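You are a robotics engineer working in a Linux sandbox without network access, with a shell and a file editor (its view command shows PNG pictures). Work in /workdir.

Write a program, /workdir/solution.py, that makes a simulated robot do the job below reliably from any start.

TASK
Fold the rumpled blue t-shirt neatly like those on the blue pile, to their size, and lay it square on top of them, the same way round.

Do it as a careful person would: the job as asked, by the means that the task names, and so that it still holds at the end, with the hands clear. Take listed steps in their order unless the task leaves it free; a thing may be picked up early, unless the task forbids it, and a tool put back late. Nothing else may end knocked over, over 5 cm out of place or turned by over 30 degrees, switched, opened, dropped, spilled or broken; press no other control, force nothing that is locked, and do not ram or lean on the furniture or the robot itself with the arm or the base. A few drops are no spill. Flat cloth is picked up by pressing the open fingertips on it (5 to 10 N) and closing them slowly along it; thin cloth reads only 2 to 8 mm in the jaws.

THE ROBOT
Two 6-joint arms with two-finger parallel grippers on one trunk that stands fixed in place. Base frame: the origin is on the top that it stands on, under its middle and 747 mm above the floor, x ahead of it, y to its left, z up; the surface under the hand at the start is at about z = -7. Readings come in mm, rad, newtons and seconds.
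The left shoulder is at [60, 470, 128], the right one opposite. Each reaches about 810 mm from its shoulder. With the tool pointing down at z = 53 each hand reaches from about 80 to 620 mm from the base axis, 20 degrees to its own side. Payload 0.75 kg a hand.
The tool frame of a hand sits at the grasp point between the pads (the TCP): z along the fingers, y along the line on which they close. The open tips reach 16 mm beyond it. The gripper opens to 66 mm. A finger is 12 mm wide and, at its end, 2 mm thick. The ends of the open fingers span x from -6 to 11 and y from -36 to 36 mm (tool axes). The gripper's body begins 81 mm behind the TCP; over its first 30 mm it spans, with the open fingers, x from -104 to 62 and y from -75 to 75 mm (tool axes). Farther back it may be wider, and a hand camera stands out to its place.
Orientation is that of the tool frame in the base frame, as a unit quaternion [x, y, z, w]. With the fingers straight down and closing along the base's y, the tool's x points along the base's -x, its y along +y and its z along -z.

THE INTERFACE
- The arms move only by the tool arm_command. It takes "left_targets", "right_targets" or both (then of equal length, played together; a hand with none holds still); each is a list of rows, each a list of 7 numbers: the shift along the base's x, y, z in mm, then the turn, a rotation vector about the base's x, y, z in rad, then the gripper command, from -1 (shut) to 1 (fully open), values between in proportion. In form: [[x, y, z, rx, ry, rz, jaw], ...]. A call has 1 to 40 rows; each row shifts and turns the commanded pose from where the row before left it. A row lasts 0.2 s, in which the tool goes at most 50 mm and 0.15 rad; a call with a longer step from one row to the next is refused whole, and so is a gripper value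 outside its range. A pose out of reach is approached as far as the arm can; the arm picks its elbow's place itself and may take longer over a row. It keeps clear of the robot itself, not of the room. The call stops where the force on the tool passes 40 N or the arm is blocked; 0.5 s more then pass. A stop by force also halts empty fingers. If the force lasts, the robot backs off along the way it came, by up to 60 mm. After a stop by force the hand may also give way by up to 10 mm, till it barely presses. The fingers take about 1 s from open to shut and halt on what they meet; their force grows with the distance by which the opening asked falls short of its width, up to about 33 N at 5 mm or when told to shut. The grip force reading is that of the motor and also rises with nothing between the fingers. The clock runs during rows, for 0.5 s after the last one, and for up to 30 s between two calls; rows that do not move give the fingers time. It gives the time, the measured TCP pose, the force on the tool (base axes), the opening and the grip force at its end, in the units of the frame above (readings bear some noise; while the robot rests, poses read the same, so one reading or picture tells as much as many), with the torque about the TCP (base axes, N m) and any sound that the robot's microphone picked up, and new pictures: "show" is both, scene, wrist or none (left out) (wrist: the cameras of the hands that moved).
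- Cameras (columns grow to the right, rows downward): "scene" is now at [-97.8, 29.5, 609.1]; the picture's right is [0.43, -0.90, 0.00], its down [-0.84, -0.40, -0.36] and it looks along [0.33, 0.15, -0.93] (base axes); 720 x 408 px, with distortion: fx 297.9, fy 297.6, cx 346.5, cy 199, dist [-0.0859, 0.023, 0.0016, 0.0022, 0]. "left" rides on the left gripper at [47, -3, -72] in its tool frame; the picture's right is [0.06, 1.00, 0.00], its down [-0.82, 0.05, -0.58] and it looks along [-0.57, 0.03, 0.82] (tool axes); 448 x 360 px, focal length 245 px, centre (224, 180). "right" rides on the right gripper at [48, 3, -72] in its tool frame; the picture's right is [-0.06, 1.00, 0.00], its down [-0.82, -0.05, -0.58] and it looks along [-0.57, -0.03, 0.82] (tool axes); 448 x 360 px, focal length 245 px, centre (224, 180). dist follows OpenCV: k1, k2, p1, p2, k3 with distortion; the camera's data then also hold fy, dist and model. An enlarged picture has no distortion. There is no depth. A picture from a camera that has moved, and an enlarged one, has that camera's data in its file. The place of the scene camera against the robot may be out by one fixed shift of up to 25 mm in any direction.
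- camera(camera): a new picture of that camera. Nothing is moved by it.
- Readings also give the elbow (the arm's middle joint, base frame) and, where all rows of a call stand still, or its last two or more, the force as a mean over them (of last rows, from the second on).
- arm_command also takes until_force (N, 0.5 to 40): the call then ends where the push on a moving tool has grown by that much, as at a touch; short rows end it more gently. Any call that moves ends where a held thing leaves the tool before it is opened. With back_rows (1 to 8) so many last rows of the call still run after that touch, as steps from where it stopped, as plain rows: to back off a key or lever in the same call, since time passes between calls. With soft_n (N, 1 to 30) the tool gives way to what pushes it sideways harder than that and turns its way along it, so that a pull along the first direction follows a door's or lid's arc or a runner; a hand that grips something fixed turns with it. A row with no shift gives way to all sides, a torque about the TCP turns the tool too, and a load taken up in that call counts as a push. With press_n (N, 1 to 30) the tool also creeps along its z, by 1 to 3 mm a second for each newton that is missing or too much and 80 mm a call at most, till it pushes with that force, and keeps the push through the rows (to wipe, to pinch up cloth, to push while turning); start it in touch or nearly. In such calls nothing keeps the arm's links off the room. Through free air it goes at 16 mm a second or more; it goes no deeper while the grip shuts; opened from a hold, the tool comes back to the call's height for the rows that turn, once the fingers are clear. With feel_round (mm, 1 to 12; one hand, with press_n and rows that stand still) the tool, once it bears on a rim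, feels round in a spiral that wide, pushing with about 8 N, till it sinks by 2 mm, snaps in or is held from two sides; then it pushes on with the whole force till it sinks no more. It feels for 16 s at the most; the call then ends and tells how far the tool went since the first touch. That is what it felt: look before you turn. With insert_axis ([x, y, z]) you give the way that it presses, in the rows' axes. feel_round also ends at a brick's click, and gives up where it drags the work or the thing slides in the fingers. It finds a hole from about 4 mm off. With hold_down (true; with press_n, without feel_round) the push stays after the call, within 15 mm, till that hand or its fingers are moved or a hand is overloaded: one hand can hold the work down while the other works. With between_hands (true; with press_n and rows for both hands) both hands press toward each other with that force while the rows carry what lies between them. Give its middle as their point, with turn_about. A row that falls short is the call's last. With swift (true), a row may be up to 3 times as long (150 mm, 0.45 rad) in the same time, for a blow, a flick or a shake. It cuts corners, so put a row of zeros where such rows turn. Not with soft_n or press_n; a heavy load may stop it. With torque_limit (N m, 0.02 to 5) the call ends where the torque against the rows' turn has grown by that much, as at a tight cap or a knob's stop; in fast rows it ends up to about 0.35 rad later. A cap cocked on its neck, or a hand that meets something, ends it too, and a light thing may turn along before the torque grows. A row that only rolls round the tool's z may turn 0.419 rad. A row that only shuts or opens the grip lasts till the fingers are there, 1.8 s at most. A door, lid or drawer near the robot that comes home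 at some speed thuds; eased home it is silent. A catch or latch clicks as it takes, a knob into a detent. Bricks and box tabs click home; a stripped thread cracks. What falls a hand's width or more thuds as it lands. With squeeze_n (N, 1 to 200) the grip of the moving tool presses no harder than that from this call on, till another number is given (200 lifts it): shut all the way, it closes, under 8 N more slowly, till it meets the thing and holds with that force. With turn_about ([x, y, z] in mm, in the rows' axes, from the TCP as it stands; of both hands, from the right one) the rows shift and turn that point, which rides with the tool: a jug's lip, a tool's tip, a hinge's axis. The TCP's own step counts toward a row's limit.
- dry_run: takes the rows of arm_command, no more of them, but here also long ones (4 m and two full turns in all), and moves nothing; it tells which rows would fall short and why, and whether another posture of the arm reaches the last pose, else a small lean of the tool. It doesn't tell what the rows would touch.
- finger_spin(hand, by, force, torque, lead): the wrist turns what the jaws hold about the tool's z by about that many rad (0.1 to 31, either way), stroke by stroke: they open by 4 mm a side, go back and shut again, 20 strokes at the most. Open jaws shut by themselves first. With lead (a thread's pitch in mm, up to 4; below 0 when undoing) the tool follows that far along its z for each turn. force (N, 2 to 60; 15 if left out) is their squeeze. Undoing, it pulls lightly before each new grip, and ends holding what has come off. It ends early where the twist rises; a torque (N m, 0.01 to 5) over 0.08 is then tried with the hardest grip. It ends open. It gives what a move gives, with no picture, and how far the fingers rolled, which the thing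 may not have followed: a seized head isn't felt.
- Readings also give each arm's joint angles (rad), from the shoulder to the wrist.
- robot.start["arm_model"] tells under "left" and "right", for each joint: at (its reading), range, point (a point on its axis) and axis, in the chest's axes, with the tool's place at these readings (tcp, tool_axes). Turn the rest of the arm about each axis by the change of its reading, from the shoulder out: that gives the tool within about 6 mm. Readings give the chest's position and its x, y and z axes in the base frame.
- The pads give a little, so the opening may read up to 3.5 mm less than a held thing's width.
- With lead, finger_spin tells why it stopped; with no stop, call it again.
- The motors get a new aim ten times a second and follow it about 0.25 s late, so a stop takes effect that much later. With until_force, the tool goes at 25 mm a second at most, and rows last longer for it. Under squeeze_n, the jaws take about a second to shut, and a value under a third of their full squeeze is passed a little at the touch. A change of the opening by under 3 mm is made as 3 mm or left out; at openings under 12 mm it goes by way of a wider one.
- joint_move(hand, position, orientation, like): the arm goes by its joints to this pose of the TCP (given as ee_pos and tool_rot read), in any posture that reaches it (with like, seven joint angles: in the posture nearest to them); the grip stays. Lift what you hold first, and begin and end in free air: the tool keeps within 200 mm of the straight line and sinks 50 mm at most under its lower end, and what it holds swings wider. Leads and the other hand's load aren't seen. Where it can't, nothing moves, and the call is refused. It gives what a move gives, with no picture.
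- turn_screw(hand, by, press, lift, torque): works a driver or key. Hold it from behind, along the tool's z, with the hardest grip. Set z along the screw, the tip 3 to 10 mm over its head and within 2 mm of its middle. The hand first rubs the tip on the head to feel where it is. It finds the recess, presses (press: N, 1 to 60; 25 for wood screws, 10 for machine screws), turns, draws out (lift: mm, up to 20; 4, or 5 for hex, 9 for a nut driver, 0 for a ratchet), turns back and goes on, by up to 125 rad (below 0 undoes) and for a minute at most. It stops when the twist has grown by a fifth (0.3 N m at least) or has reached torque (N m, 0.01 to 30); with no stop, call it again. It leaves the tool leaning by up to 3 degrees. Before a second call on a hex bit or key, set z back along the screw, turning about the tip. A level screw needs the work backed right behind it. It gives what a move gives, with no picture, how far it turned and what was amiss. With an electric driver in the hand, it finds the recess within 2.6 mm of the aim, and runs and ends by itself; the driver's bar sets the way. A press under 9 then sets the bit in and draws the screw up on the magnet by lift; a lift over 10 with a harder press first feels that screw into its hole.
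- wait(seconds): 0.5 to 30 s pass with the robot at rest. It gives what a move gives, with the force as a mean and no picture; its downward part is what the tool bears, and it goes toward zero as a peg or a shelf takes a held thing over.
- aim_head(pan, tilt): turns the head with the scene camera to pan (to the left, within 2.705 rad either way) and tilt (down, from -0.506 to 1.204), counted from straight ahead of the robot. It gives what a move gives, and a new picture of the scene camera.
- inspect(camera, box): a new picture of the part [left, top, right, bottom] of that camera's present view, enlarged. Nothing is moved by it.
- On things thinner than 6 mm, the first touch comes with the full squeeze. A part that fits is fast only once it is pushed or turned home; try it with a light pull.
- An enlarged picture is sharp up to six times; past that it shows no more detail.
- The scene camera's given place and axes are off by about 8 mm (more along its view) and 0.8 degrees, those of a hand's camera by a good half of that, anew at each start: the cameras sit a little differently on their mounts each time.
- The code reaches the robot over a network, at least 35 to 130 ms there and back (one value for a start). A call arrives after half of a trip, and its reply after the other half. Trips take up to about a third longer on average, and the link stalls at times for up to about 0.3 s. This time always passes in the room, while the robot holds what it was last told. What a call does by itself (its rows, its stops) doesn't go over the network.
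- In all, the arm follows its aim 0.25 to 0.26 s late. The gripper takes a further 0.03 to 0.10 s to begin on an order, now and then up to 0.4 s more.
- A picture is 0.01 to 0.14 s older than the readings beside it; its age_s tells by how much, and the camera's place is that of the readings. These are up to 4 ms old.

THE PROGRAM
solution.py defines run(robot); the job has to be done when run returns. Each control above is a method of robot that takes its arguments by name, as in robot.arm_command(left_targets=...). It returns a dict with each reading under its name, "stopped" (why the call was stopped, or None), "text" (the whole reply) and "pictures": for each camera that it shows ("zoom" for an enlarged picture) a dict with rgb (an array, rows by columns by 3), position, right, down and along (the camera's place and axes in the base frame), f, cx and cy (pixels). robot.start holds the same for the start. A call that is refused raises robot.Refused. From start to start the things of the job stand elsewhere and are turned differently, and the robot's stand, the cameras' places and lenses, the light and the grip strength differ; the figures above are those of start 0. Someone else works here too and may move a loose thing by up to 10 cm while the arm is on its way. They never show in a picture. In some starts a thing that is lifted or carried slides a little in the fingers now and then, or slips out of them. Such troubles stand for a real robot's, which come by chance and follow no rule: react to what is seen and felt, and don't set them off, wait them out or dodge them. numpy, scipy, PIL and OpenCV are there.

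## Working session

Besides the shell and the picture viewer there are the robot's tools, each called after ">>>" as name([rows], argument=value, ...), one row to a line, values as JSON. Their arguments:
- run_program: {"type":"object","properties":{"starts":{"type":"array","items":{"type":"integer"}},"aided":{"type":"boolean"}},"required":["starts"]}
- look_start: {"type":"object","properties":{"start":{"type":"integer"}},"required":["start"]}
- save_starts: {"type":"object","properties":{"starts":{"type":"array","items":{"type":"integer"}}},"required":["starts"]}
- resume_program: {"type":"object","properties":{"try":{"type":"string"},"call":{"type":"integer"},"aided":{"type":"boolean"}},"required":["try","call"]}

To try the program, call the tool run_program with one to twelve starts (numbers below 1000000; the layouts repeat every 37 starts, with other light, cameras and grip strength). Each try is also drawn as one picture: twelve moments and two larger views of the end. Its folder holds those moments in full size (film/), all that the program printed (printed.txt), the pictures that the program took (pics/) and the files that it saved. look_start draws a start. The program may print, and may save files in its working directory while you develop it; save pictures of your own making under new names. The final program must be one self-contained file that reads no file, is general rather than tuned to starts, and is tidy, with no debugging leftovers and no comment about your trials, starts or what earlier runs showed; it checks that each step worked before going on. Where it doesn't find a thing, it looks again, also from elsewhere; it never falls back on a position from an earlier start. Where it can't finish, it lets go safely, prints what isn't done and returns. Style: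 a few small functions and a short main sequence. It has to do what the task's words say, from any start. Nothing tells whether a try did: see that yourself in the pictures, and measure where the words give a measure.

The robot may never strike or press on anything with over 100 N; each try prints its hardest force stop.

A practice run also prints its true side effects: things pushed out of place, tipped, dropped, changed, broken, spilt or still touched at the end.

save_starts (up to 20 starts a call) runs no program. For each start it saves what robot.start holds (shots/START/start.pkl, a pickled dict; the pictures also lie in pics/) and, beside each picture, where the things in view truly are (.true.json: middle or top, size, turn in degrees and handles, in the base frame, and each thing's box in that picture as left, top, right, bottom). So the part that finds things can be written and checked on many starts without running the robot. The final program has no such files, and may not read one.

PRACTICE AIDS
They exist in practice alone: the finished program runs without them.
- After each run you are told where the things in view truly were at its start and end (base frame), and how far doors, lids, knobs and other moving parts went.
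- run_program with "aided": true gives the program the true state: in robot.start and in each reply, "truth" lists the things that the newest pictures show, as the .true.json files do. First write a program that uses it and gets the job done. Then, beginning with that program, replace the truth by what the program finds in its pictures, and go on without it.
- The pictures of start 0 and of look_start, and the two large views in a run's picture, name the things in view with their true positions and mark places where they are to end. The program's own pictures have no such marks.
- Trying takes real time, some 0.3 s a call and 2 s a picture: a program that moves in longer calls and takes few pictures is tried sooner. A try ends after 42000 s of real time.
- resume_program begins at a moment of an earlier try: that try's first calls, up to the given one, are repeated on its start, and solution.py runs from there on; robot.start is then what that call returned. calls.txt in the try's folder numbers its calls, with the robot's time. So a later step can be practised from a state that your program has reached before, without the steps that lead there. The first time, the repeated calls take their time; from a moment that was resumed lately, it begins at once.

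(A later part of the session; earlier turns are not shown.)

View /workdir/tmp/a.png

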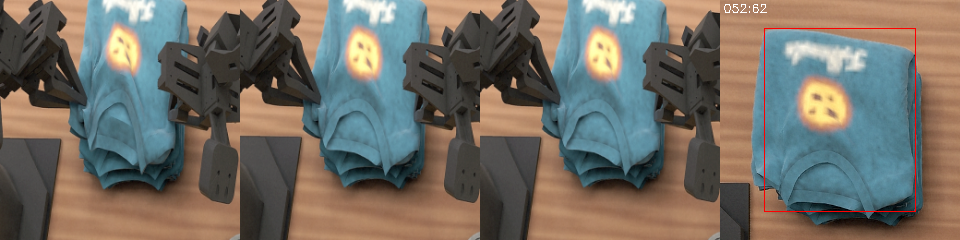

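```bash
cd /workdir && cat src/a_vision.py src/c_survey.py src/c_z_pattern.py src/d_unfold.py
```

```text
"""Fold the rumpled t-shirt like those on the pile and lay it on top of them.

Lengths are in mm and angles in degrees. All planning is done in a work frame: the base frame,
mirrored where needed so that the pile is on the left.
"""
import cv2
import numpy as np
from scipy import ndimage
from scipy.optimize import least_squares
from scipy.spatial import cKDTree
from scipy.spatial.transform import Rotation

# The robot.
L, R = HANDS = ("left", "right")
OUT = {L: 1, R: -1}
SHOULDER = {L: np.array([60.0, 470, 128]), R: np.array([60.0, -470, 128])}
PLATE = (170, 364)  # front and inner edge of the black plates under the arms
TIP = np.array([2.5, 0, 16])  # fingertips in the tool frame
DOWN = Rotation.from_quat([0, 1, 0, 0])

# Top views are maps of the table with this cell size and extent.
CELL, ORIGIN, CELLS = 2.0, np.array([-200.0, -600.0]), (440, 600)
GRID = ORIGIN + CELL * np.stack(np.indices(CELLS), -1)


class Setback(Exception):
    """A step did not work."""


# ---------------------------------------------------------------- geometry

def unit(deg):
    return np.array([np.cos(np.radians(deg)), np.sin(np.radians(deg))])


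def angle(v):
    return float(np.degrees(np.arctan2(v[1], v[0])))


def wrap(deg, period=360):
    return (deg + period / 2) % period - period / 2


def length(v):
    return np.linalg.norm(v, axis=-1)


def turned(points, deg):
    return np.asarray(points) @ np.array([unit(deg), unit(deg + 90)])


def project(cam, points):
    """Pixels at which a camera sees the points."""
    d = np.asarray(points, float) - cam["position"]
    depth = np.maximum(d @ cam["along"], 1e-3)
    x, y = d @ cam["right"] / depth, d @ cam["down"] / depth
    k1, k2, p1, p2, k3 = cam["dist"]
    r2 = np.minimum(x * x + y * y, 4)
    k = 1 + k1 * r2 + k2 * r2 ** 2 + k3 * r2 ** 3
    x, y = x * k + 2 * p1 * x * y + p2 * (r2 + 2 * x * x), y * k + p1 * (r2 + 2 * y * y) + 2 * p2 * x * y
    return np.stack([cam["cx"] + cam["f"] * x, cam["cy"] + cam["fy"] * y], -1)


def on_plane(cam, pixels, z):
    """Points at height z that a camera sees at the pixels."""
    matrix = np.array([[cam["f"], 0, cam["cx"]], [0, cam["fy"], cam["cy"]], [0, 0, 1]])
    x, y = cv2.undistortPoints(pixels.reshape(-1, 1, 2), matrix, cam["dist"]).reshape(-1, 2).T
    rays = cam["along"] + np.outer(x, cam["right"]) + np.outer(y, cam["down"])
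    return (cam["position"] + rays * (z - cam["position"][2]) / rays[:, 2:])[:, :2]


def sample(cam, points):
    """Colours that a camera sees at a 2-d array of points; NaN outside its picture."""
    uv = project(cam, points).astype(np.float32)
    return cv2.remap(cam["rgb"].astype(np.float32), uv[..., 0], uv[..., 1], cv2.INTER_LINEAR,
                     borderValue=(np.nan,) * 3)


def at_height(points, z):
    points = np.asarray(points, float)
    return np.concatenate([points, np.full(points.shape[:-1] + (1,), z)], -1)


def remounted(cam, error):
    """The camera with a shift of its place and a turn about its own axes applied."""
    axes = Rotation.from_rotvec(error[3:]).as_matrix() @ [cam["right"], cam["down"], cam["along"]]
    return dict(cam, position=cam["position"] + error[:3], right=axes[0], down=axes[1], along=axes[2])


def mounting_error(cam):
    """Shift and turn of the scene camera that put the edges of the arms' plates in their places."""
    front = [([PLATE[0], s * y], [1, 0]) for s in (1, -1) for y in range(PLATE[1] + 8, PLATE[1] + 205, 6)]
    inner = [([x, s * PLATE[1]], [0, -s]) for s in (1, -1) for x in range(-126, PLATE[0] - 7, 6)]
    points, normals = np.array(front + inner, float).transpose(1, 0, 2)
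    error, scale = np.zeros(6), np.array([15, 15, 15, 0.01, 0.01, 0.01])
    for reach in (45, 12, 8):
        guess = remounted(cam, error)
        probes = at_height(points[:, None] + normals[:, None] * np.arange(-reach, reach, 0.5)[:, None], 0)
        warmth = sample(guess, probes) @ [1, 0, -0.5]
        rise = ndimage.gaussian_filter1d(np.nan_to_num(warmth), 2, axis=1, order=1)
        good = np.isfinite(warmth).all(1)
        good &= rise.max(1) > 0.3 * np.percentile(rise.max(1)[good], 70)
        pixels = project(guess, probes[np.arange(len(points)), rise.argmax(1)])[good]

        def misfit(e):
            off = (on_plane(remounted(cam, e), pixels, 0) - points[good]) * normals[good]
            return np.r_[off.sum(1), 1.5 * e / scale]
        error = least_squares(misfit, error, loss="soft_l1" if reach > 20 else "cauchy",
                              f_scale=1.5, x_scale=scale).x
    return error


# ---------------------------------------------------------------- pictures

def blueness(rgb):
    red, green, blue = np.moveaxis(cv2.GaussianBlur(np.nan_to_num(rgb), (0, 0), 0.7) + 6, -1, 0)
    return np.log((green + blue) / (2 * red))


def blobs(mask, least):
    """Connected parts of a mask of at least so many mm2, holes filled, the largest first."""
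    labels, count = ndimage.label(ndimage.binary_opening(ndimage.binary_fill_holes(mask)))
    sizes = np.bincount(labels.ravel())[1:] * CELL ** 2
    return [labels == i + 1 for i in np.argsort(-sizes) if sizes[i] >= least]


def outline(mask):
    """Points along the edge of a blob in a top view."""
    contour = max(cv2.findContours(mask.astype(np.uint8), cv2.RETR_EXTERNAL, cv2.CHAIN_APPROX_NONE)[0], key=len)
    return ORIGIN + CELL * contour[:, 0, ::-1]


def emblem(rgb, cloth):
    """Mask of the yellow print on the cloth."""
    red, green, blue = np.moveaxis(np.nan_to_num(rgb), -1, 0)
    cloth = ndimage.binary_fill_holes(ndimage.binary_closing(cloth, iterations=2))
    return ndimage.binary_opening(cloth & (red > 1.5 * blue + 10) & (green > 1.3 * blue + 10))


def printed(rgb, cloth):
    """Mask of the whole print on the cloth, with the white lettering."""
    inner, blue, red = ndimage.binary_erosion(cloth, iterations=3), blueness(rgb), rgb[..., 0]
    return inner & (blue < 0.5 * np.median(blue[inner])) & (red > 1.5 * np.median(red[inner]))


def far_edge(rgb):
    """The table's far edge as (x at y = 0, dx/dy): the nearest line that is no longer table-coloured."""
    logs = np.log(cv2.GaussianBlur(rgb, (0, 0), 1.5) + 8)
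    cloth = ndimage.binary_dilation(ndimage.binary_fill_holes(blueness(rgb) > 0.3), iterations=8)
    known = np.isfinite(logs[..., 0]) & ~cloth
    known &= (np.abs(GRID[..., 1]) < 420) & (GRID[..., 0] > 190)
    change = logs - np.median(logs[known & (GRID[..., 0] < 250)], axis=0)
    other = (change[..., 0] < -0.55) | (np.abs(change[..., 0] - change[..., 2]) > 0.3) | (change[..., 1] < -0.55)
    x, y = GRID[known].T
    found = []
    for slope in np.arange(-0.2, 0.2, 0.01):
        rows = ((x - slope * y) / 4).astype(int)
        share = np.bincount(rows, other[known]) / (np.bincount(rows) + 20)
        first = np.argmax(share > 0.2) if share.max() > 0.2 else len(share) - 3
        found.append((first + share[first + 1] - share[first - 2], 4.0 * first, slope))
    return max(found)[1:]


def corners(mask, radius=45):
    """Tips of a blob as (point, outward direction), the sharpest first."""
    edge, inside = outline(mask), GRID[mask]
    near = cKDTree(inside).query_ball_point(edge, radius)
    found = []
    for i in np.argsort([len(n) for n in near]):
        if len(near[i]) * CELL ** 2 < 0.42 * np.pi * radius ** 2 and all(length(edge[i] - p) > radius for p, _ in found):
            found.append((edge[i], angle(edge[i] - inside[near[i]].mean(0))))
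    return found


# ---------------------------------------------------------------- finding things

class Pile:
    """The pile of folded shirts: middle, size, height and the direction of the collars."""

    def __init__(self, rig, top):
        cam = rig.look(at_height([[-120, 0], [-120, 460], [rig.edge[0], 0], [rig.edge[0], 460]], top / 2))
        self.top = top
        views = [sample(cam, at_height(GRID, z)) for z in (rig.table + 5, top)]
        self.shadow, upper = [max(blobs(blueness(v) > rig.blue, 15000) or [GRID[..., 0] > np.inf],
                                  key=lambda m: emblem(v, m).sum()) for v in views]
        spot = emblem(views[1], upper)
        if spot.sum() * CELL ** 2 < 500:
            raise Setback("the pile is not in sight")
        middle, size, turn = cv2.minAreaRect(outline(self.shadow & upper).astype(np.float32))
        turn += 90 * (size[0] < size[1])
        self.middle, self.width, self.length = np.array(middle), min(size) + 12, max(size) + 16
        self.emblem = GRID[spot].mean(0)
        self.collar = wrap(turn + 180 * ((self.emblem - middle) @ unit(turn) > 0))
        self.side = cv2.boxPoints((middle, (self.length, self.width), turn))[:, 1].min()

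    def distance(self, points):
        local = (points - self.middle) @ np.array([unit(self.collar), unit(self.collar + 90)]).T
        return length(np.maximum(np.abs(local) - [self.length / 2, self.width / 2], 0))

    def covered(self, rig):
        """Whether something lies on the pile."""
        offset = self.offset(rig, 0)
        return offset is None or length(offset) > 6

    def offset(self, rig, thick=24):
        """How far the print of a shirt on the pile lies from that of the pile: toward the collar, and across."""
        z = self.top + thick
        view = sample(rig.look(at_height(self.middle + 190 * unit(np.r_[0:360:45]).T, z)), at_height(GRID, z))
        spot = emblem(view, (blueness(view) > rig.blue) & (self.distance(GRID) < 50) | (length(GRID - self.middle) < 70))
        if spot.sum() * CELL ** 2 < 500:
            return None
        return turned(GRID[spot].mean(0) - self.emblem, -self.collar)


def shirt_view(rig, thick=4):
    """Top view of the work area and the mask of the loose shirt in it."""
    far = min(rig.edge[0] + 20, 520)
    cam = rig.look(at_height([[-90, -440], [-90, 260], [far, -440], [far, 260]], 0))
    view = sample(cam, at_height(GRID, rig.table + 4))
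    cloth = np.minimum(blueness(view), blueness(sample(cam, at_height(GRID, rig.table + thick)))) > rig.blue
    cloth &= ~ndimage.binary_dilation(rig.pile.shadow, iterations=3)
    found = blobs(cloth, 4000)
    if not found:
        raise Setback("the shirt is not in sight")
    return view, found[0]


def survey(rig):
    """Calibrate the camera, choose the work frame, and find the table and the pile."""
    rig.park()
    rig.error = mounting_error(rig.aim(1.15))
    view = sample(rig.camera(rig.scene), at_height(GRID, rig.table))
    rig.blue = 0.55 * np.median(blueness(view)[blueness(view) > rig.blue])
    spots = [emblem(view, m) for m in blobs(blueness(view) > rig.blue, 15000)]
    if not np.any(spots):
        raise Setback("the pile is not in sight")
    rig.mirror[1] = np.sign(GRID[max(spots, key=np.sum)][:, 1].mean())
    rig.edge = far_edge(sample(rig.camera(rig.scene), at_height(GRID, rig.table)))
    pile = Pile(rig, rig.table + 60)
    top = rig.press({L: (pile.middle, bearing(L, pile.middle), 0)}, 20, 3, pile.top + 6)
    rig.park([L])
    rig.pile = Pile(rig, top)


# A flat shirt: u across from its middle, v up from its hem. Its sides are folded in along u = +-FOLD.
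HEM, CUFF, SLEEVE, FOLD, NECK = np.array([[152, 0], [205, 246], [253, 327], [85, 416], [54, 432]], float)
HALF = np.array([HEM, [162, 259], CUFF, SLEEVE, [150, 384], FOLD, NECK, [25, 424]])
WAIST, SEAM = np.array([[89, 20], [106, 382]], float)  # where the fold line is pinched
PATTERN = np.r_[HALF, HALF[::-1] * [-1, 1]]
RIM = np.concatenate([np.linspace(a, b, int(length(b - a) / 5), endpoint=False)
                      for a, b in zip(PATTERN, np.roll(PATTERN, -1, 0))])


class Shirt:
    """The flat pattern, matched to the part of the shirt that lies on the table in front of the hands."""

    def __init__(self, view, mask, flat, turns):
        self.flat, self.face_up = flat, printed(view, mask).sum() * CELL ** 2 > 100
        self.area = (mask & flat).sum() * CELL ** 2
        self.depth = CELL * (ndimage.distance_transform_edt(mask) - ndimage.distance_transform_edt(~mask))
        votes = cv2.resize(np.float32(flat * (2.0 * mask - 1)), None, fx=0.25, fy=0.25, interpolation=cv2.INTER_AREA)
        cell, middle, found = 4 * CELL, np.array([0, 220]), []
        for turn in turns:
            shape = turned(PATTERN - middle, turn)[:, ::-1] / cell + 40
            stencil = cv2.fillPoly(np.zeros((81, 81), np.float32), [np.int32(shape * 8)], 1, shift=3)
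            score = cv2.filter2D(votes, -1, stencil, borderType=cv2.BORDER_CONSTANT)
            best = ORIGIN + cell * (np.array(np.unravel_index(score.argmax(), score.shape)) + 0.4)
            found.append((score.max() / votes.clip(0).sum(), *(best - turned(middle, turn)), turn))
        self.match, *pose = max(found)
        self.pose, self.misfit = self.refine(np.array(pose), np.ones(len(RIM)))

    def refine(self, start, weights):
        """The pose that best lays the weighted rim on the outline, and how far off it still is."""
        def read(field, pose):
            cells = (pose[:2] + turned(RIM, pose[2]) - ORIGIN) / CELL
            return ndimage.map_coordinates(field, cells.T, order=1, output=float)
        weights = weights * read(self.flat, start)
        pose = least_squares(lambda p: np.r_[weights * read(self.depth, p), 0.1 * (p - start)], start,
                             loss="soft_l1", f_scale=3).x
        return pose, np.abs(read(self.depth, pose)) @ weights / max(weights.sum(), 1e-6)

    def find(self, point):
        """Where a point of the pattern lies, how the cloth is turned there, and the misfit around it."""
        pose, misfit = self.refine(self.pose, np.exp(-(length(RIM - point) / 130) ** 2))
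        return pose[:2] + turned(point, pose[2]), pose[2], misfit

    def spot(self, place):
        """The point of the pattern that lies at a place."""
        return turned(place - self.pose[:2], -self.pose[2])


# ---------------------------------------------------------------- opening the shirt out

# Pairs of points for the left and the right hand. Laying the shirt out by the second pair bares the first.
HOLDS = [(WAIST, SEAM), (HEM, SEAM)]

# Ways in which the shirt hangs: the x at which each hand begins to lay it down, and how deep it hangs there.
# Held across its middle it hangs doubled, and held by a side it lands with that side folded in.
DOUBLED, CORNERED, CREASED = ((70, 50), (255, 255)), ((40, -40), (275, 305)), ((70, -40), (235, 305))


def nip(rig, hand, tip, outward):
    """The place for a pinch that takes an edge or corner, with one finger outside it.

    The left hand has only one way round, from which it turns along with the shirt and twists no corner.
    """
    point = tip - 4 * unit(outward)
    return point, rig.stance(hand, point, [outward + 90] if hand == L else [outward + 90, outward - 90]), outward + 180


def take_tip(rig, hand, toward=None):
    """Pinch the shirt's sharpest tip, or the one that lies farthest in a direction."""
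    _, mask = shirt_view(rig)
    tips = corners(mask, 45 if toward is None else 25)
    if toward is not None:
        edge = outline(mask)
        ahead = edge @ unit(toward)
        tips.sort(key=lambda c: -c[0] @ unit(toward))
        tips.insert(sum(p @ unit(toward) > ahead.max() - 35 for p, _ in tips), (edge[ahead.argmax()], toward))
    for tip, outward in tips:
        try:
            place = nip(rig, hand, tip, outward)
        except Setback:
            continue
        if rig.room(tip) > 20 and length(GRID[rig.pile.shadow] - tip).min() > 30:
            return rig.pinch({hand: place}, EDGE)
    raise Setback("no tip of the shirt is within reach")


def trail(rig, hand):
    """Let the shirt hang from one hand, lay its lowest point down and take that with the other hand.

    Gives the length of cloth between the hands.
    """
    other, here = HANDS[hand == L], rig.tip(hand)
    if hand == R:
        start, way = [np.clip(rig.edge[0] - 160, 170, 240), min(rig.pile.side - 70, 60)], -90
    else:
        start, way = [min(rig.edge[0] - 200, 170), -90], np.interp(rig.pile.side, [60, 200], [15, 55])

    def stage(gone, z):
        return {hand: ([*(start + gone * unit(way)), z], -72 * OUT[hand])}
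    rig.release([other])
    rig.park([other])
    rig.move({hand: ([(here[0] + 220) / 2, min(here[1], 20), max(here[2], 250)], rig.heading(hand))},
             stage(80, 450), stage(0, 520))
    rig.grip([hand], 0, 4)
    rest = [stage(270, 230), {R: ([240, start[1] - 480, 25], 90)}] if hand == R else [stage(190, 300)]
    rig.move(stage(0, 470), stage(140, 350), *rest, step=32)
    take_tip(rig, other, way + 180)
    return rig.span() + 20 if hand == R else length(HEM - SLEEVE * [-1, 1]) - 40


def lay_out(rig, span, hang):
    """Hang the shirt from both hands and lay it out away from the robot, along the table's far edge."""
    firsts, depths = hang
    away = rig.away()
    y = turned(rig.pile.middle, -away)[1] - rig.pile.width / 2
    y = min(y + 45, 180) if hang == DOUBLED else min(y - 75, 60)
    last = min(rig.edge[0] - 16, 430 if hang == DOUBLED else 378 + 0.3 * y)
    wound = 115 * (hang == CORNERED)  # the left hand turns along with the corner that it holds

    def stage(xs, z, lean=0):
        left, right = turned(np.c_[xs, [y, y - span]], away)
        out = right - SHOULDER[R][:2]
        push = out * max(115 / length(out) - 1, 0)
        high = max(rig.table + z, rig.pile.top + 50 - 4 * rig.pile.distance(left + push))
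        return {L: ([*(left + push), high], away - 90 + wound, 0 if wound else -lean),
                R: ([*(right + push), rig.table + z], away + 90, lean)}

    def ahead(z, first, depth):
        wiped = np.clip(last - 1.1 * (depth - 23), first + 35, first + 75)
        return np.interp(z, [max(depth - 15 - (last - wiped) / 1.1, 8), depth - 15, depth + 15], [last, wiped, first])

    def laying(z):
        return stage([ahead(z, *side) for side in zip(firsts, depths)], z, 30 * max(1 - z / 280, 0))
    rig.move({h: (np.maximum(rig.tip(h), [130, -np.inf, 170]), rig.heading(h)) for h in HANDS},
             stage([200, 200], min(depths[1] + 60, 420)), laying(min(depths[1] + 50, 420)), step=38)
    rig.move(laying(depths[1] + 20), step=8)
    rig.move(*map(laying, np.linspace(depths[1] - 15, 8, 8)), step=32)


def laid_shirt(rig, hang):
    """The shirt as it lies in front of the hands that have laid it out."""
    view, mask = shirt_view(rig)
    ahead = (GRID - rig.tip(R)[:2]) @ unit(rig.away())
    return Shirt(view, mask, (ahead < -50) & ~rig.pile.shadow & np.isfinite(view[..., 0]),
                 range(0, 360, 3) if hang == DOUBLED else range(150, 220, 3))


def grip_at(rig, shirt, hand, point):
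    """The place for a pinch at a point of the pattern, which has to lie flat and bare."""
    place, turn, misfit = shirt.find(point)
    while off_plates(place - [20, 0]) < 26:
        place = place + [0, 2]
    if misfit > 9 or place[0] > rig.tip(hand)[0] - 90:
        raise Setback("the shirt does not lie open")
    return place, rig.stance(hand, place, [turn + 90 * OUT[hand]]), turn + 180


def next_hold(rig, shirt):
    """The best pair of points to hold next, and the pinches that it takes; None if there is none."""
    if shirt.match < 0.85 or shirt.area < 45000 or abs(wrap(shirt.pose[2])) < 100:
        return None
    for pair in [np.multiply(pair, [side, 1]) for pair in HOLDS for side in (1, -1)]:
        kept = pair[0, 1] == HEM[1]
        if kept and length(shirt.spot(rig.tip(L)[:2]) - pair[0]) > 80:
            continue
        try:
            return pair, {h: grip_at(rig, shirt, h, p) for h, p in zip(HANDS, pair) if h == R or not kept}
        except Setback:
            continue
    return None


def pick_up(rig):
    """Get hold of a tip of the shirt with the right hand, wherever it is."""
    holding = [h for h in HANDS if rig.opening[h] == 0 and rig.holds(h)]
    if R in holding:
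        return
    if not holding:
        if min(rig.tip(h)[1] * OUT[h] for h in HANDS) < 450:
            rig.release(HANDS)
            rig.park()
        if not rig.pile.covered(rig):
            return take_tip(rig, R)
        place = rig.pile.middle + 80 * unit(rig.pile.collar)
        rig.pinch({L: (place, bearing(L, place), 0)}, INSIDE, rig.pile.top + 30)
        rig.move({L: ([max(place[0], 150), place[1], 520], -72)})
    trail(rig, L)


def change_hold(rig, stuck):
    """Take the tip that points at the robot: a sleeve with the right hand, a corner of the hem with the left."""
    _, mask = shirt_view(rig)
    tip = max((p for p, _ in corners(mask, 35)), key=lambda p: p @ unit(170))
    hand = R if stuck or any(30 < length(p - tip) < 105 for p, _ in corners(mask, 30)) else L
    rig.shift({L: [0, -45, 0]}, step=15)
    rig.release([hand])
    take_tip(rig, hand, 210 if stuck else 170)
    return hand


def open_out(rig):
    """From any state, try to lay the shirt out face down with its far side folded in."""
    pick_up(rig)
    span, hang, face_down, changes = trail(rig, R), DOUBLED, False, []
    for _ in range(STEPS):
        lay_out(rig, span, hang)
        shirt = laid_shirt(rig, hang)
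        if face_down and shirt.match > 0.9:
            rig.release(HANDS)
            return rig.park()
        hold = next_hold(rig, shirt)
        if hold is None:
            changes.append(change_hold(rig, changes[-2:] == [L, L]))
            span, hang, face_down = trail(rig, changes[-1]), DOUBLED, False
        else:
            (left, right), places = hold
            rig.release(places)
            rig.pinch(places, INSIDE)
            span = length(left - right) - length(shirt.find(right)[0] - places[R][0])
            span, hang = (span + 6, CREASED) if L in places else (span - 15, CORNERED)
            face_down, changes = hang == CREASED and shirt.face_up, []
    raise Setback("the shirt does not lie open")
```

```bash
cd /workdir && cat dev/st.sh dev/j4.py dev/j5.py dev/mk.py; ls dev
```

```text
# usage: st.sh run... -> stack log, peeks and result
for s in "$@"; do sed -n '/== stack/,$p' runs/$s/log.txt | grep -v "press\|park\|TRUE\|SHORT\|pinch.shift\|==" | sed 's/ #[0-9]* t[0-9.]* r[0-9]* / /; s/ T\[.*//; s/^stack\.//; s/ h[-0-9]* t/ t/g; s/  */ /g' | cut -c1-200; done
python3 dev/res.py 240 "$@"; cp tmp/a.png tmp/b.png
python3 - "$@" <<'PY'
import cv2,glob,sys,numpy as np
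b=cv2.imread('tmp/b.png'); rows=[]
for i,s in enumerate(sorted(sys.argv[1:])):
    rows.append(np.hstack([(255*(cv2.resize(cv2.imread(f),(240,240))/255)**.75).astype(np.uint8) for f in sorted(glob.glob(f'runs/{s}/v*_wp.png'))]+[b[:240,240*i:240*i+240]]))
w=max(r.shape[1] for r in rows); cv2.imwrite('tmp/a.png',np.vstack([np.pad(r,((0,0),(0,w-r.shape[1]),(0,0))) for r in rows]))
PY
STEPS=6
def job(rig):
    for k in range(3):
        try:
            if rig.pile is None: survey(rig)
            open_out(rig)
            log('== fold_side'); fold_side(rig)
            log('== fold_half'); p=fold_half(rig)
            log('== stack'); stack(rig,p)
            return rig.pile.offset(rig)
        except Setback as e:
            log('SETBACK',e)
            if rig.now['time']>170: return
def job(rig):
    log('== stack'); stack(rig,Folded(rig,16)); rig.pile.offset(rig)
# usage: mk.py dev/jN.py [run call]  -> solution.py = src/[a-y]_*.py + dev/wrap.py + job (+ saved survey state for resuming)
import sys,glob,zlib,base64
s=''.join(open(f).read() for f in sorted(glob.glob('src/[a-y]_*.py')))+open('dev/wrap.py').read()+open(sys.argv[1]).read()
if len(sys.argv)>2:
    import re
    st={}
    for run,n in zip(sys.argv[2::2],sys.argv[3::2]):
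        t=float(re.search(r'#%s t([\d.]+)'%n,open(f'runs/{run}/log.txt').read())[1])
        st[t]=(base64.b64encode(zlib.compress(open(f'runs/{run}/state.pkl','rb').read())),int(n))
    print(list(st)); s+='\nSTATE=%r\n'%st
compile(s,'s','exec'); open('solution.py','w').write(s)
cal.py
crop.py
e10.py
e11.py
e12.py
e13.py
e14.py
e2.py
e3.py
e4.py
e5.py
e6.py
e7.py
e8.py
e9.py
embl.py
end.py
fake.py
fit.py
flare.py
hang.py
j1.py
j2.py
j3.py
j4.py
j5.py
j6.py
j7.py
j8.py
layouts.json
layouts.pkl
layouts.py
lg.sh
lib0.py
lib1.py
mk.py
nips.py
off.py
packs.py
pat.py
peeks.py
place.py
res.py
show.py
sight.py
st.sh
sub.py
sum.sh
tipclass.py
tops.py
tv.py
util.py
v10
v5
v6
w.py
wrap.py
wv.py
zoom.py
```

```bash
cd /workdir && bash dev/st.sh 048_start60 050_start46 | cut -c1-170; grep -h -i "pile\|edge" runs/048_start60/printed.txt | head -5 | cut -c1-250
```

```text
swing.pinch.grip |l [282,-76,-6] t23 F[-9,7,7] g7.1 |r [160,-74,0] t8 F[6,1,13] g8.4 
swing.move |l [253,75,250] t31 F[2,-3,-3] g5.6 |r [236,-34,243] t24 F[-6,-8,-7] g7.4 
turn_over.move |l [234,79,239] t52 F[-6,1,-4] g5.6 |r [246,-31,227] t48 F[7,12,3] g7.4 
lay.move |l [228,265,241] t45 F[7,-8,2] g5.6 |r [230,155,239] t46 F[-5,-11,-6] g7.4 
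lay.move |l [224,274,196] t40 F[7,-4,3] g5.6 |r [234,164,199] t46 F[0,5,4] g7.4 
lay.move |l [98,278,113] t37 F[6,-4,3] g5.6 |r [109,166,103] t44 F[1,13,2] g7.4 
lay.settle |l [67,281,69] t45 F[3,-4,4] g5.6 |r [76,169,79] t45 F[0,6,4] g7.4 
OFFSET [-36. 2.]
release.grip |l [65,282,67] t45 F[2,-1,2] g25.4 |r [76,169,77] t45 F[0,3,3] g26.4 
release.shift |l [61,320,69] t46 F[6,-5,-2] g25.7 |r [76,144,62] t44 F[0,13,0] g26.0 
PILE MOVED 150 stack.release.shift [ -3. -11. -1. 3.]
release.move |l [88,337,145] t22 F[1,0,-6] g25.7 |r [84,113,157] t17 F[0,-17,-6] g26.4 
OFFSET [-28. 12.]
FOLDED turn 0.0 near,far,right,left [ 194. 384. -146. 78.] size 190 224 0.91
swing.pinch.grip |l [225,-84,12] t23 F[6,-1,9] g7.9 |r [351,-78,5] t8 F[0,6,17] g7.9 
swing.move |l [226,78,277] t33 F[-7,6,-7] g7.6 |r [259,-42,261] t21 F[7,13,6] g7.4 
swing.lay.move |l [391,40,200] t22 F[-5,-1,1] g7.7 |r [398,-86,208] t11 F[-11,-6,-7] g7.2 
swing.lay.move |l [397,44,148] t19 F[-8,0,-1] g7.7 |r [407,-83,154] t11 F[2,8,3] g7.4 
swing.lay.move |l [264,39,51] t23 F[7,-25,0] g7.7 |r [271,-96,50] t10 F[9,25,-2] g7.4 
swing.lay.settle |l [227,39,27] t23 F[6,-29,0] g7.9 |r [235,-98,26] t10 F[6,28,-2] g7.6 
swing.release.grip |r [237,-111,19] t8 F[4,8,-4] g26.5 
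swing.release.move |r [238,-120,108] t1 F[2,0,-6] g26.5 
swing.pinch.grip |r [241,-95,3] t8 F[1,4,10] g7.4 
swing.move |l [300,59,183] t26 F[-5,2,-5] g7.6 |r [312,-87,188] t14 F[0,1,-4] g6.7 
turn_over.move |l [236,97,267] t51 F[-1,0,-5] g7.7 |r [239,-57,269] t48 F[-5,3,-3] g6.7 
lay.move |l [33,273,263] t49 F[4,-3,-5] g7.6 |r [47,120,258] t44 F[0,-8,-6] g6.7 
lay.move |l [30,277,218] t48 F[0,-3,4] g7.6 |r [40,127,218] t45 F[1,4,4] g6.5 
lay.move |l [167,292,125] t36 F[0,-10,3] g7.7 |r [167,143,125] t45 F[0,8,2] g6.7 
lay.settle |l [202,295,86] t36 F[0,-6,6] g7.7 |r [208,144,81] t45 F[-5,-3,1] g6.7 
OFFSET [ 18. -17.]
release.grip |l [203,296,85] t36 F[0,-1,-3] g25.7 |r [216,142,79] t44 F[-4,-8,0] g25.6 
release.move |l [192,326,162] t20 F[-1,5,-5] g25.7 |r [221,112,161] t22 F[-4,-16,-5] g25.6 
OFFSET [ 17. -19.]
```

View /workdir/tmp/a.png

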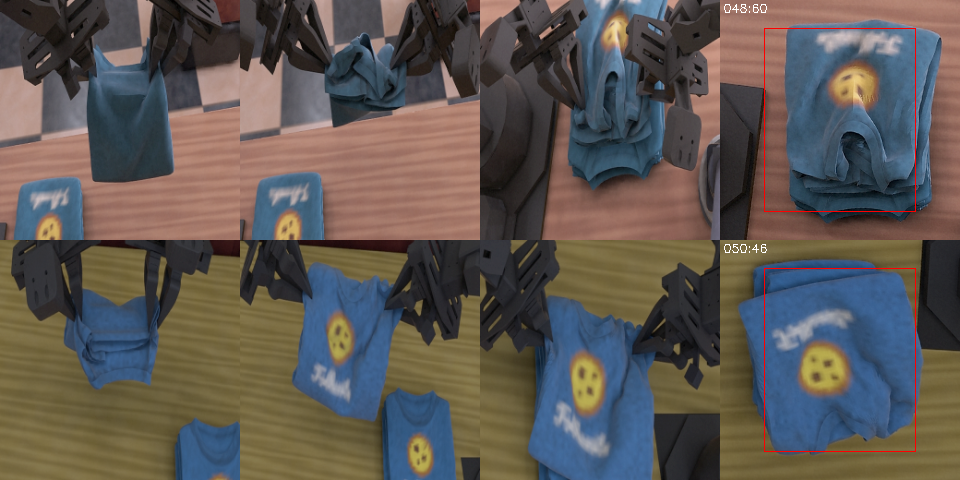

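```bash
cd /workdir && for r in 050_start46 049_start62 048_start60 048_start39; do sed -n '/== stack/,$p' runs/$r/log.txt | grep "FOLDED\|pinch" | head -8 | sed 's/ #[0-9]* t[0-9.]* r[0-9]* / /; s/^stack\.//; s/  */ /g' | cut -c1-170; grep FOLDED runs/$r/log.txt | tail -1; echo; done; cat dev/wrap.py
```

```text
FOLDED turn 0.0 near,far,right,left [ 194. 384. -146. 78.] size 190 224 0.91
pinch.press.move |l [209,-82,47] h-90 t23 F[1,-3,3] g65.5 |r [364,-84,45] h90 t7 F[2,1,4] g66.1 T[[318,-110,15],[226,-91,20],[310,-43,16],[245,-55,10],[275,-131,2]]
pinch.press.settle |l [211,-85,12] h-91 t22 F[-2,4,14] g65.5 |r [360,-85,5] h90 t7 F[2,2,6] g66.1 T[[318,-110,11],[225,-92,13],[310,-44,13],[245,-56,6],[275,-131,2]]
pinch.press.grip |l [211,-85,12] h-91 t23 F[-2,3,10] g65.5 |r [361,-85,3] h90 t7 F[2,1,14] g65.9 T[[318,-109,9],[225,-92,13],[310,-44,13],[245,-56,6],[275,-131,2]]
swing.pinch.grip |l [225,-84,12] h-90 t23 F[6,-1,9] g7.9 |r [351,-78,5] h91 t8 F[0,6,17] g7.9 T[[324,-105,9],[229,-93,8],[314,-44,12],[246,-55,3],[279,-126,2]]
swing.pinch.shift |l [222,-76,17] h-90 t20 F[4,0,-4] g7.9 |r [347,-84,11] h90 t9 F[-5,0,-5] g7.6 T[[316,-109,11],[226,-85,12],[312,-46,13],[245,-50,4],[270,-125,2]]
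pinch.press.move |r [241,-96,60] h-176 t5 F[-1,0,4] g66.1 T[[195,-37,9],[224,54,16],[260,-33,18],[255,27,5],[185,7,2]]
pinch.press.settle |r [240,-99,10] h-177 t7 F[0,1,4] g66.1 T[[195,-37,9],[224,54,16],[260,-33,17],[255,27,5],[185,7,2]]
FOLDED turn 0.0 near,far,right,left [ 194.  384. -146.   78.] size 190 224 0.91

FOLDED turn -1.5 near,far,right,left [ 185. 359. -134. 86.] size 174 221 0.91
pinch.press.move |l [338,-77,42] h-91 t22 F[-11,17,-2] g66.0 |r [204,-76,46] h-86 t7 F[2,2,4] g66.0 T[[255,-104,2],[301,-113,5],[208,-46,3],[296,-51,12],[267,-131,-2]]
pinch.press.settle |l [338,-81,7] h-91 t22 F[-2,5,2] g66.0 |r [201,-78,6] h-86 t7 F[2,2,4] g66.0 T[[254,-105,2],[301,-113,5],[208,-46,3],[296,-51,12],[267,-132,-2]]
pinch.press.grip |l [339,-83,-2] h-91 t23 F[5,-5,14] g65.2 |r [200,-78,4] h-85 t7 F[0,-1,10] g65.9 T[[254,-104,2],[301,-113,5],[208,-46,3],[296,-52,10],[267,-132,-2]]
pinch.press.grip |l [339,-83,-2] h-91 t23 F[3,-2,11] g65.2 |r [200,-78,4] h-86 t7 F[1,1,12] g65.9 T[[254,-105,2],[301,-113,5],[208,-46,3],[296,-52,10],[267,-132,-2]]
swing.pinch.grip |l [327,-88,-2] h-92 t23 F[-9,9,9] g6.7 |r [206,-79,3] h-86 t8 F[4,2,8] g7.3 T[[253,-104,2],[311,-114,4],[212,-46,0],[300,-58,6],[271,-130,-2]]
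swing.pinch.shift |l [326,-82,5] h-92 t21 F[-7,6,-4] g6.4 |r [203,-86,18] h-86 t7 F[4,0,-7] g7.1 T[[251,-110,6],[313,-111,7],[208,-54,5],[297,-56,11],[273,-130,-2]]
FOLDED turn -1.5 near,far,right,left [ 185.  359. -134.   86.] size 174 221 0.91

pinch.press.move |l [298,-65,41] h-87 t22 F[2,-3,4] g66.0 |r [154,-78,45] h-78 t6 F[1,2,4] g65.7 T[[217,-122,-1],[252,-118,3],[183,-61,-1],[264,-22,4],[215,-120,-5]]
pinch.press.settle |l [294,-67,-1] h-87 t22 F[-3,6,3] g66.0 |r [151,-77,1] h-79 t7 F[1,3,5] g65.7 T[[217,-122,-1],[252,-118,3],[183,-61,-3],[264,-22,4],[215,-120,-5]]
pinch.press.grip |l [296,-70,-6] h-87 t22 F[2,1,16] g65.1 |r [152,-76,-2] h-79 t7 F[0,2,11] g65.7 T[[217,-122,-2],[252,-118,3],[183,-61,-4],[265,-22,4],[215,-120,-5]]
pinch.press.grip |l [296,-71,-6] h-87 t22 F[-1,5,11] g65.1 |r [152,-76,-2] h-79 t7 F[0,1,11] g65.7 T[[217,-122,-2],[252,-118,3],[183,-61,-4],[264,-22,4],[215,-120,-5]]
swing.pinch.grip |l [282,-76,-6] h-88 t23 F[-9,7,7] g7.1 |r [160,-74,0] h-80 t8 F[6,1,13] g8.4 T[[210,-121,-1],[246,-118,2],[177,-61,-4],[260,-27,5],[207,-119,-5]]
swing.pinch.shift |l [277,-69,1] h-88 t21 F[-5,0,-5] g6.2 |r [158,-84,12] h-79 t7 F[6,0,-6] g7.8 T[[207,-128,-2],[247,-118,2],[172,-69,-1],[251,-26,6],[208,-123,-4]]
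FOLDED turn 3.0 near,far,right,left [ 126.  309. -147.   66.] size 183 213

pinch.press.move |l [308,-76,45] h-96 t23 F[2,-3,3] g66.0 |r [169,-66,43] h-80 t6 F[1,2,4] g66.0 T[[201,-101,0],[268,-114,12],[192,-33,4],[279,-45,9],[226,-123,-5]]
pinch.press.settle |l [309,-76,3] h-96 t21 F[4,-4,4] g66.0 |r [167,-61,3] h-81 t7 F[2,2,5] g66.0 T[[200,-102,0],[267,-113,11],[191,-33,1],[279,-46,7],[226,-123,-5]]
pinch.press.grip |l [310,-76,-1] h-96 t22 F[3,-2,15] g65.3 |r [167,-61,-1] h-81 t7 F[1,3,15] g66.0 T[[200,-102,0],[264,-114,7],[190,-33,-3],[278,-47,3],[226,-123,-5]]
swing.pinch.grip |l [298,-83,0] h-97 t23 F[-5,4,12] g8.9 |r [173,-61,0] h-81 t8 F[2,-5,14] g7.4 T[[201,-104,0],[270,-115,5],[191,-38,-3],[282,-53,1],[229,-123,-5]]
swing.pinch.shift |l [294,-75,4] h-97 t21 F[-8,6,-4] g8.4 |r [171,-69,12] h-81 t7 F[4,0,-7] g6.8 T[[201,-111,5],[269,-110,5],[188,-45,-2],[277,-48,5],[231,-125,-5]]
FOLDED turn -6.5 near,far,right,left [ 155.  334. -105.  115.] size 179 220



# ================================================================ DEV ONLY
import time as _time, sys as _sys, traceback as _tb, pickle as _pk
_T0=_time.time(); _N=[0]
def log(*a): print(*a,file=open('log.txt','a'))
def _where():
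    f=_sys._getframe(2); n=[]
    while f and f.f_code.co_name not in('run','job'):
        if f.f_code.co_name[0] not in '_<': n.append(f.f_code.co_name)
        f=f.f_back
    return '.'.join([x for x in n[::-1] if x!='follow'][-3:])
def _state(s,hands=()):
    r=s.now; t=[t for t in r.get('truth') or [] if 'own_corners' in t]
    I=lambda v:str(np.round(v).astype(int).tolist()).replace(' ','')
    return ' '.join([f"#{_N[0]} t{r['time']} r{_time.time()-_T0:.0f} {(r['stopped'] or '')[:80]}"]+[f"|{h[0]} {I(s.tip(h))} h{s.heading(h):.0f} t{np.degrees(np.arccos(np.clip(-s.rot(h).apply([0,0,1])[2],-1,1))):.0f} F{I(s.read(h,'force')*s.mirror)} g{s.read(h,'finger_gap')}" for h in hands]+[' T'+I(np.array(t[0]['own_corners']+[t[0]['neck']])*s.mirror) if t else ''])
class _Count:
    def __init__(s,r): s._r=r
    def __getattr__(s,k):
        v=getattr(s._r,k)
        if k in('start','Refused'): return v
        def f(**kw): _N[0]+=1; return v(**kw)
        return f
_play=Rig.play
def _p(s,rows,**o):
    t0=s.now['time']; _play(s,rows,**o); log(_where(),_state(s,rows))
    n=len(list(rows.values())[0])
    if s.now['time']-t0<.2*n+.2: log('SHORT',_N[0],n,__import__('re').findall(r'row \d+: ([^;]*; short by [\d.]*)',s.now['text'])[:1])
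    t=[t for t in s.now.get('truth') or [] if 'yaw' in t and 'folded' in t['name'] and 'own_corners' not in t]
    if t:
        t=max(t,key=lambda t:t['centre'][2]); p=np.r_[t['centre'],t['yaw']]
        if p[2]>38: _top[1]=dict(centre=list(map(float,t['centre'])),yaw=float(t['yaw']))
        if p[2]>38 and abs(p-_top.setdefault(0,p)).max()>2: log('PILE MOVED',_N[0],_where(),p-_top[0]); _top[0]=p
_top={}
Rig.play=_p
def _save(name,im): cv2.imwrite(f'v{_N[0]:03d}_{name}.png',np.ascontiguousarray(np.nan_to_num(im).clip(0,255).astype(np.uint8)[:,:,::-1]))
_last={}
def _px(p): return (int(CELLS[1]-1-round((p[1]-ORIGIN[1])/CELL)),int(CELLS[0]-1-round((p[0]-ORIGIN[0])/CELL)))
def _flush(): cv2.imwrite(_last['name'],_last['im'][70:410,110:570,::-1])
_sv=shirt_view
def shirt_view(rig,*a,**k):
    view,mask=_sv(rig,*a,**k); im=np.ascontiguousarray(np.nan_to_num(view).astype(np.uint8)[::-1,::-1])
    np.savez_compressed(f'm{_N[0]:03d}.npz',mask=mask,view=np.nan_to_num(view).astype(np.uint8))
    for x in range(-100,600,100):
        for y in range(-500,400,100): cv2.drawMarker(im,_px((x,y)),(255,255,0) if x*y else (255,255,255),0,3)
    _last.update(im=im,name=f'v{_N[0]:03d}_top.png'); _flush(); return view,mask
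def mark(pts,col=(255,0,255)):
    for p in np.reshape(pts,(-1,2)): cv2.circle(_last['im'],_px(p),1,col,-1)
    _flush()
_press=Rig.press
def _pr(s,places,opening,*a,**k):
    if _last:
        for h,(p,hd,*_) in places.items():
            d=unit(hd+90)*opening/2; cv2.line(_last['im'],_px(p-d),_px(p+d),(255,0,0) if h==R else (0,255,0),1)
        _flush()
    return _press(s,places,opening,*a,**k)
Rig.press=_pr
_init=Shirt.__init__
def _i(s,*a,**k):
    _init(s,*a,**k); log('shirt',round(s.match,2),s.pose.round(),round(s.misfit,1),'up' if s.face_up else 'down',s.area)
    for p in s.pose[:2]+turned(RIM[::2],s.pose[2]): cv2.circle(_last['im'],_px(p),0,(255,0,255),-1)
    _flush()
Shirt.__init__=_i
_nh=next_hold
def next_hold(rig,shirt):
    r=_nh(rig,shirt); log('HOLD spots',[shirt.spot(rig.tip(h)[:2]).round().tolist() for h in HANDS],'->',r and (r[0].tolist(),list(r[1]))); return r
_fi=Folded.__init__
def _f(s,*a,**k):
    _fi(s,*a,**k); s.neck=_neck(a[0]); log('FOLDED turn',round(s.turn,1),'near,far,right,left',np.round([s.near,s.far,s.right,s.left]),'size',round(s.far-s.near),round(s.left-s.right),round(s.fill,2))
Folded.__init__=_f
def wr(rig,tag=''):
    for h in HANDS: _save(f'w{h[0]}',rig.robot.camera(camera=rig.name(h))['pictures'][rig.name(h)]['rgb'])
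def peek(rig):
    c=(rig.tip(L)+rig.tip(R))/2; cam=rig.look([c+[a,b,z] for a in(-130,130) for b in(-130,130) for z in(0,60-c[2])]); im=cam['rgb']; _save('wp',cv2.resize(im,(260,260),interpolation=cv2.INTER_AREA))
_si=Folded.sighted
def _neck(rig):
    t=[t for t in rig.now.get('truth') or [] if 'own_corners' in t]
    return (np.array(t[0]['neck'])*rig.mirror)[:2] if t else None
_lk=Rig.look
def _l(s,*a): _last['cam']=_lk(s,*a); return _last['cam']
def _s(s,rig,g):
    Rig.look=_l; r=_si(s,rig,g); Rig.look=_lk; (x,y),hh,n=s.place((s.near+s.far)/2,s.right+g[1]),170,260
    t=np.linspace(hh,-hh,n); im=np.nan_to_num(sample(_last['cam'],at_height(np.stack(np.meshgrid(x+t,y+t,indexing='ij'),-1),rig.table+6))); im=np.ascontiguousarray(im.astype(np.uint8))
    cv2.polylines(im,[np.int32((hh-(turned(s.edge+r,s.turn)-[x,y]))[:,::-1]*n/2/hh)],True,(255,0,0),1); _save('ws',im)
    tr=None if s.neck is None or _neck(rig) is None else turned(_neck(rig)-s.neck,-s.turn)
    log('SIGHT',(r-g).round(),'err',tr is not None and (r-tr).round())
    return r if tr is None or length(r-tr)<9 else tr
Folded.sighted=_s
_of=Pile.offset
def _o(s,*a):
    r=_of(s,*a); log('OFFSET',None if r is None else r.round()); log('TRUEPILE',_top.get(1)); return r
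Pile.offset=_o
_survey=survey
def survey(rig):
    _survey(rig); p=rig.pile
    log('survey',rig.mirror[1],np.round(rig.edge,2),'pile',p.middle.round(),round(p.collar,1),round(p.width),round(p.length),round(p.top,1),'table',round(rig.table,1))
    _pk.dump({k:(dict(v.__dict__,shadow=np.packbits(v.shadow)) if k=='pile' else v) for k,v in rig.__dict__.items() if k not in('robot','now','scene','opening')},open('state.pkl','wb'))
def resumed(robot,state,n):
    import zlib,base64
    rig=Rig(robot); st=_pk.loads(zlib.decompress(base64.b64decode(state))); _N[0]=n
    p=Pile.__new__(Pile); p.__dict__=st['pile']; p.shadow=np.unpackbits(p.shadow)[:CELLS[0]*CELLS[1]].reshape(CELLS)>0; st['pile']=p; rig.__dict__.update(st)
    open('state.pkl','wb').write(zlib.decompress(base64.b64decode(state)))
    rig.aim(1.15); rig.opening={h:0 if rig.read(h,'finger_gap')<18 else float(rig.read(h,'finger_gap')) for h in HANDS}
    return rig
STATE=None
def run(robot):
    robot=_Count(robot)
    try:
        rig=resumed(robot,*STATE[min(STATE,key=lambda t:abs(t-robot.start['time']))]) if STATE else Rig(robot)
        job(rig)
    except Exception as e:
        log('FAILED',_tb.format_exc()[-700:] if not isinstance(e,Setback) else e)
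```

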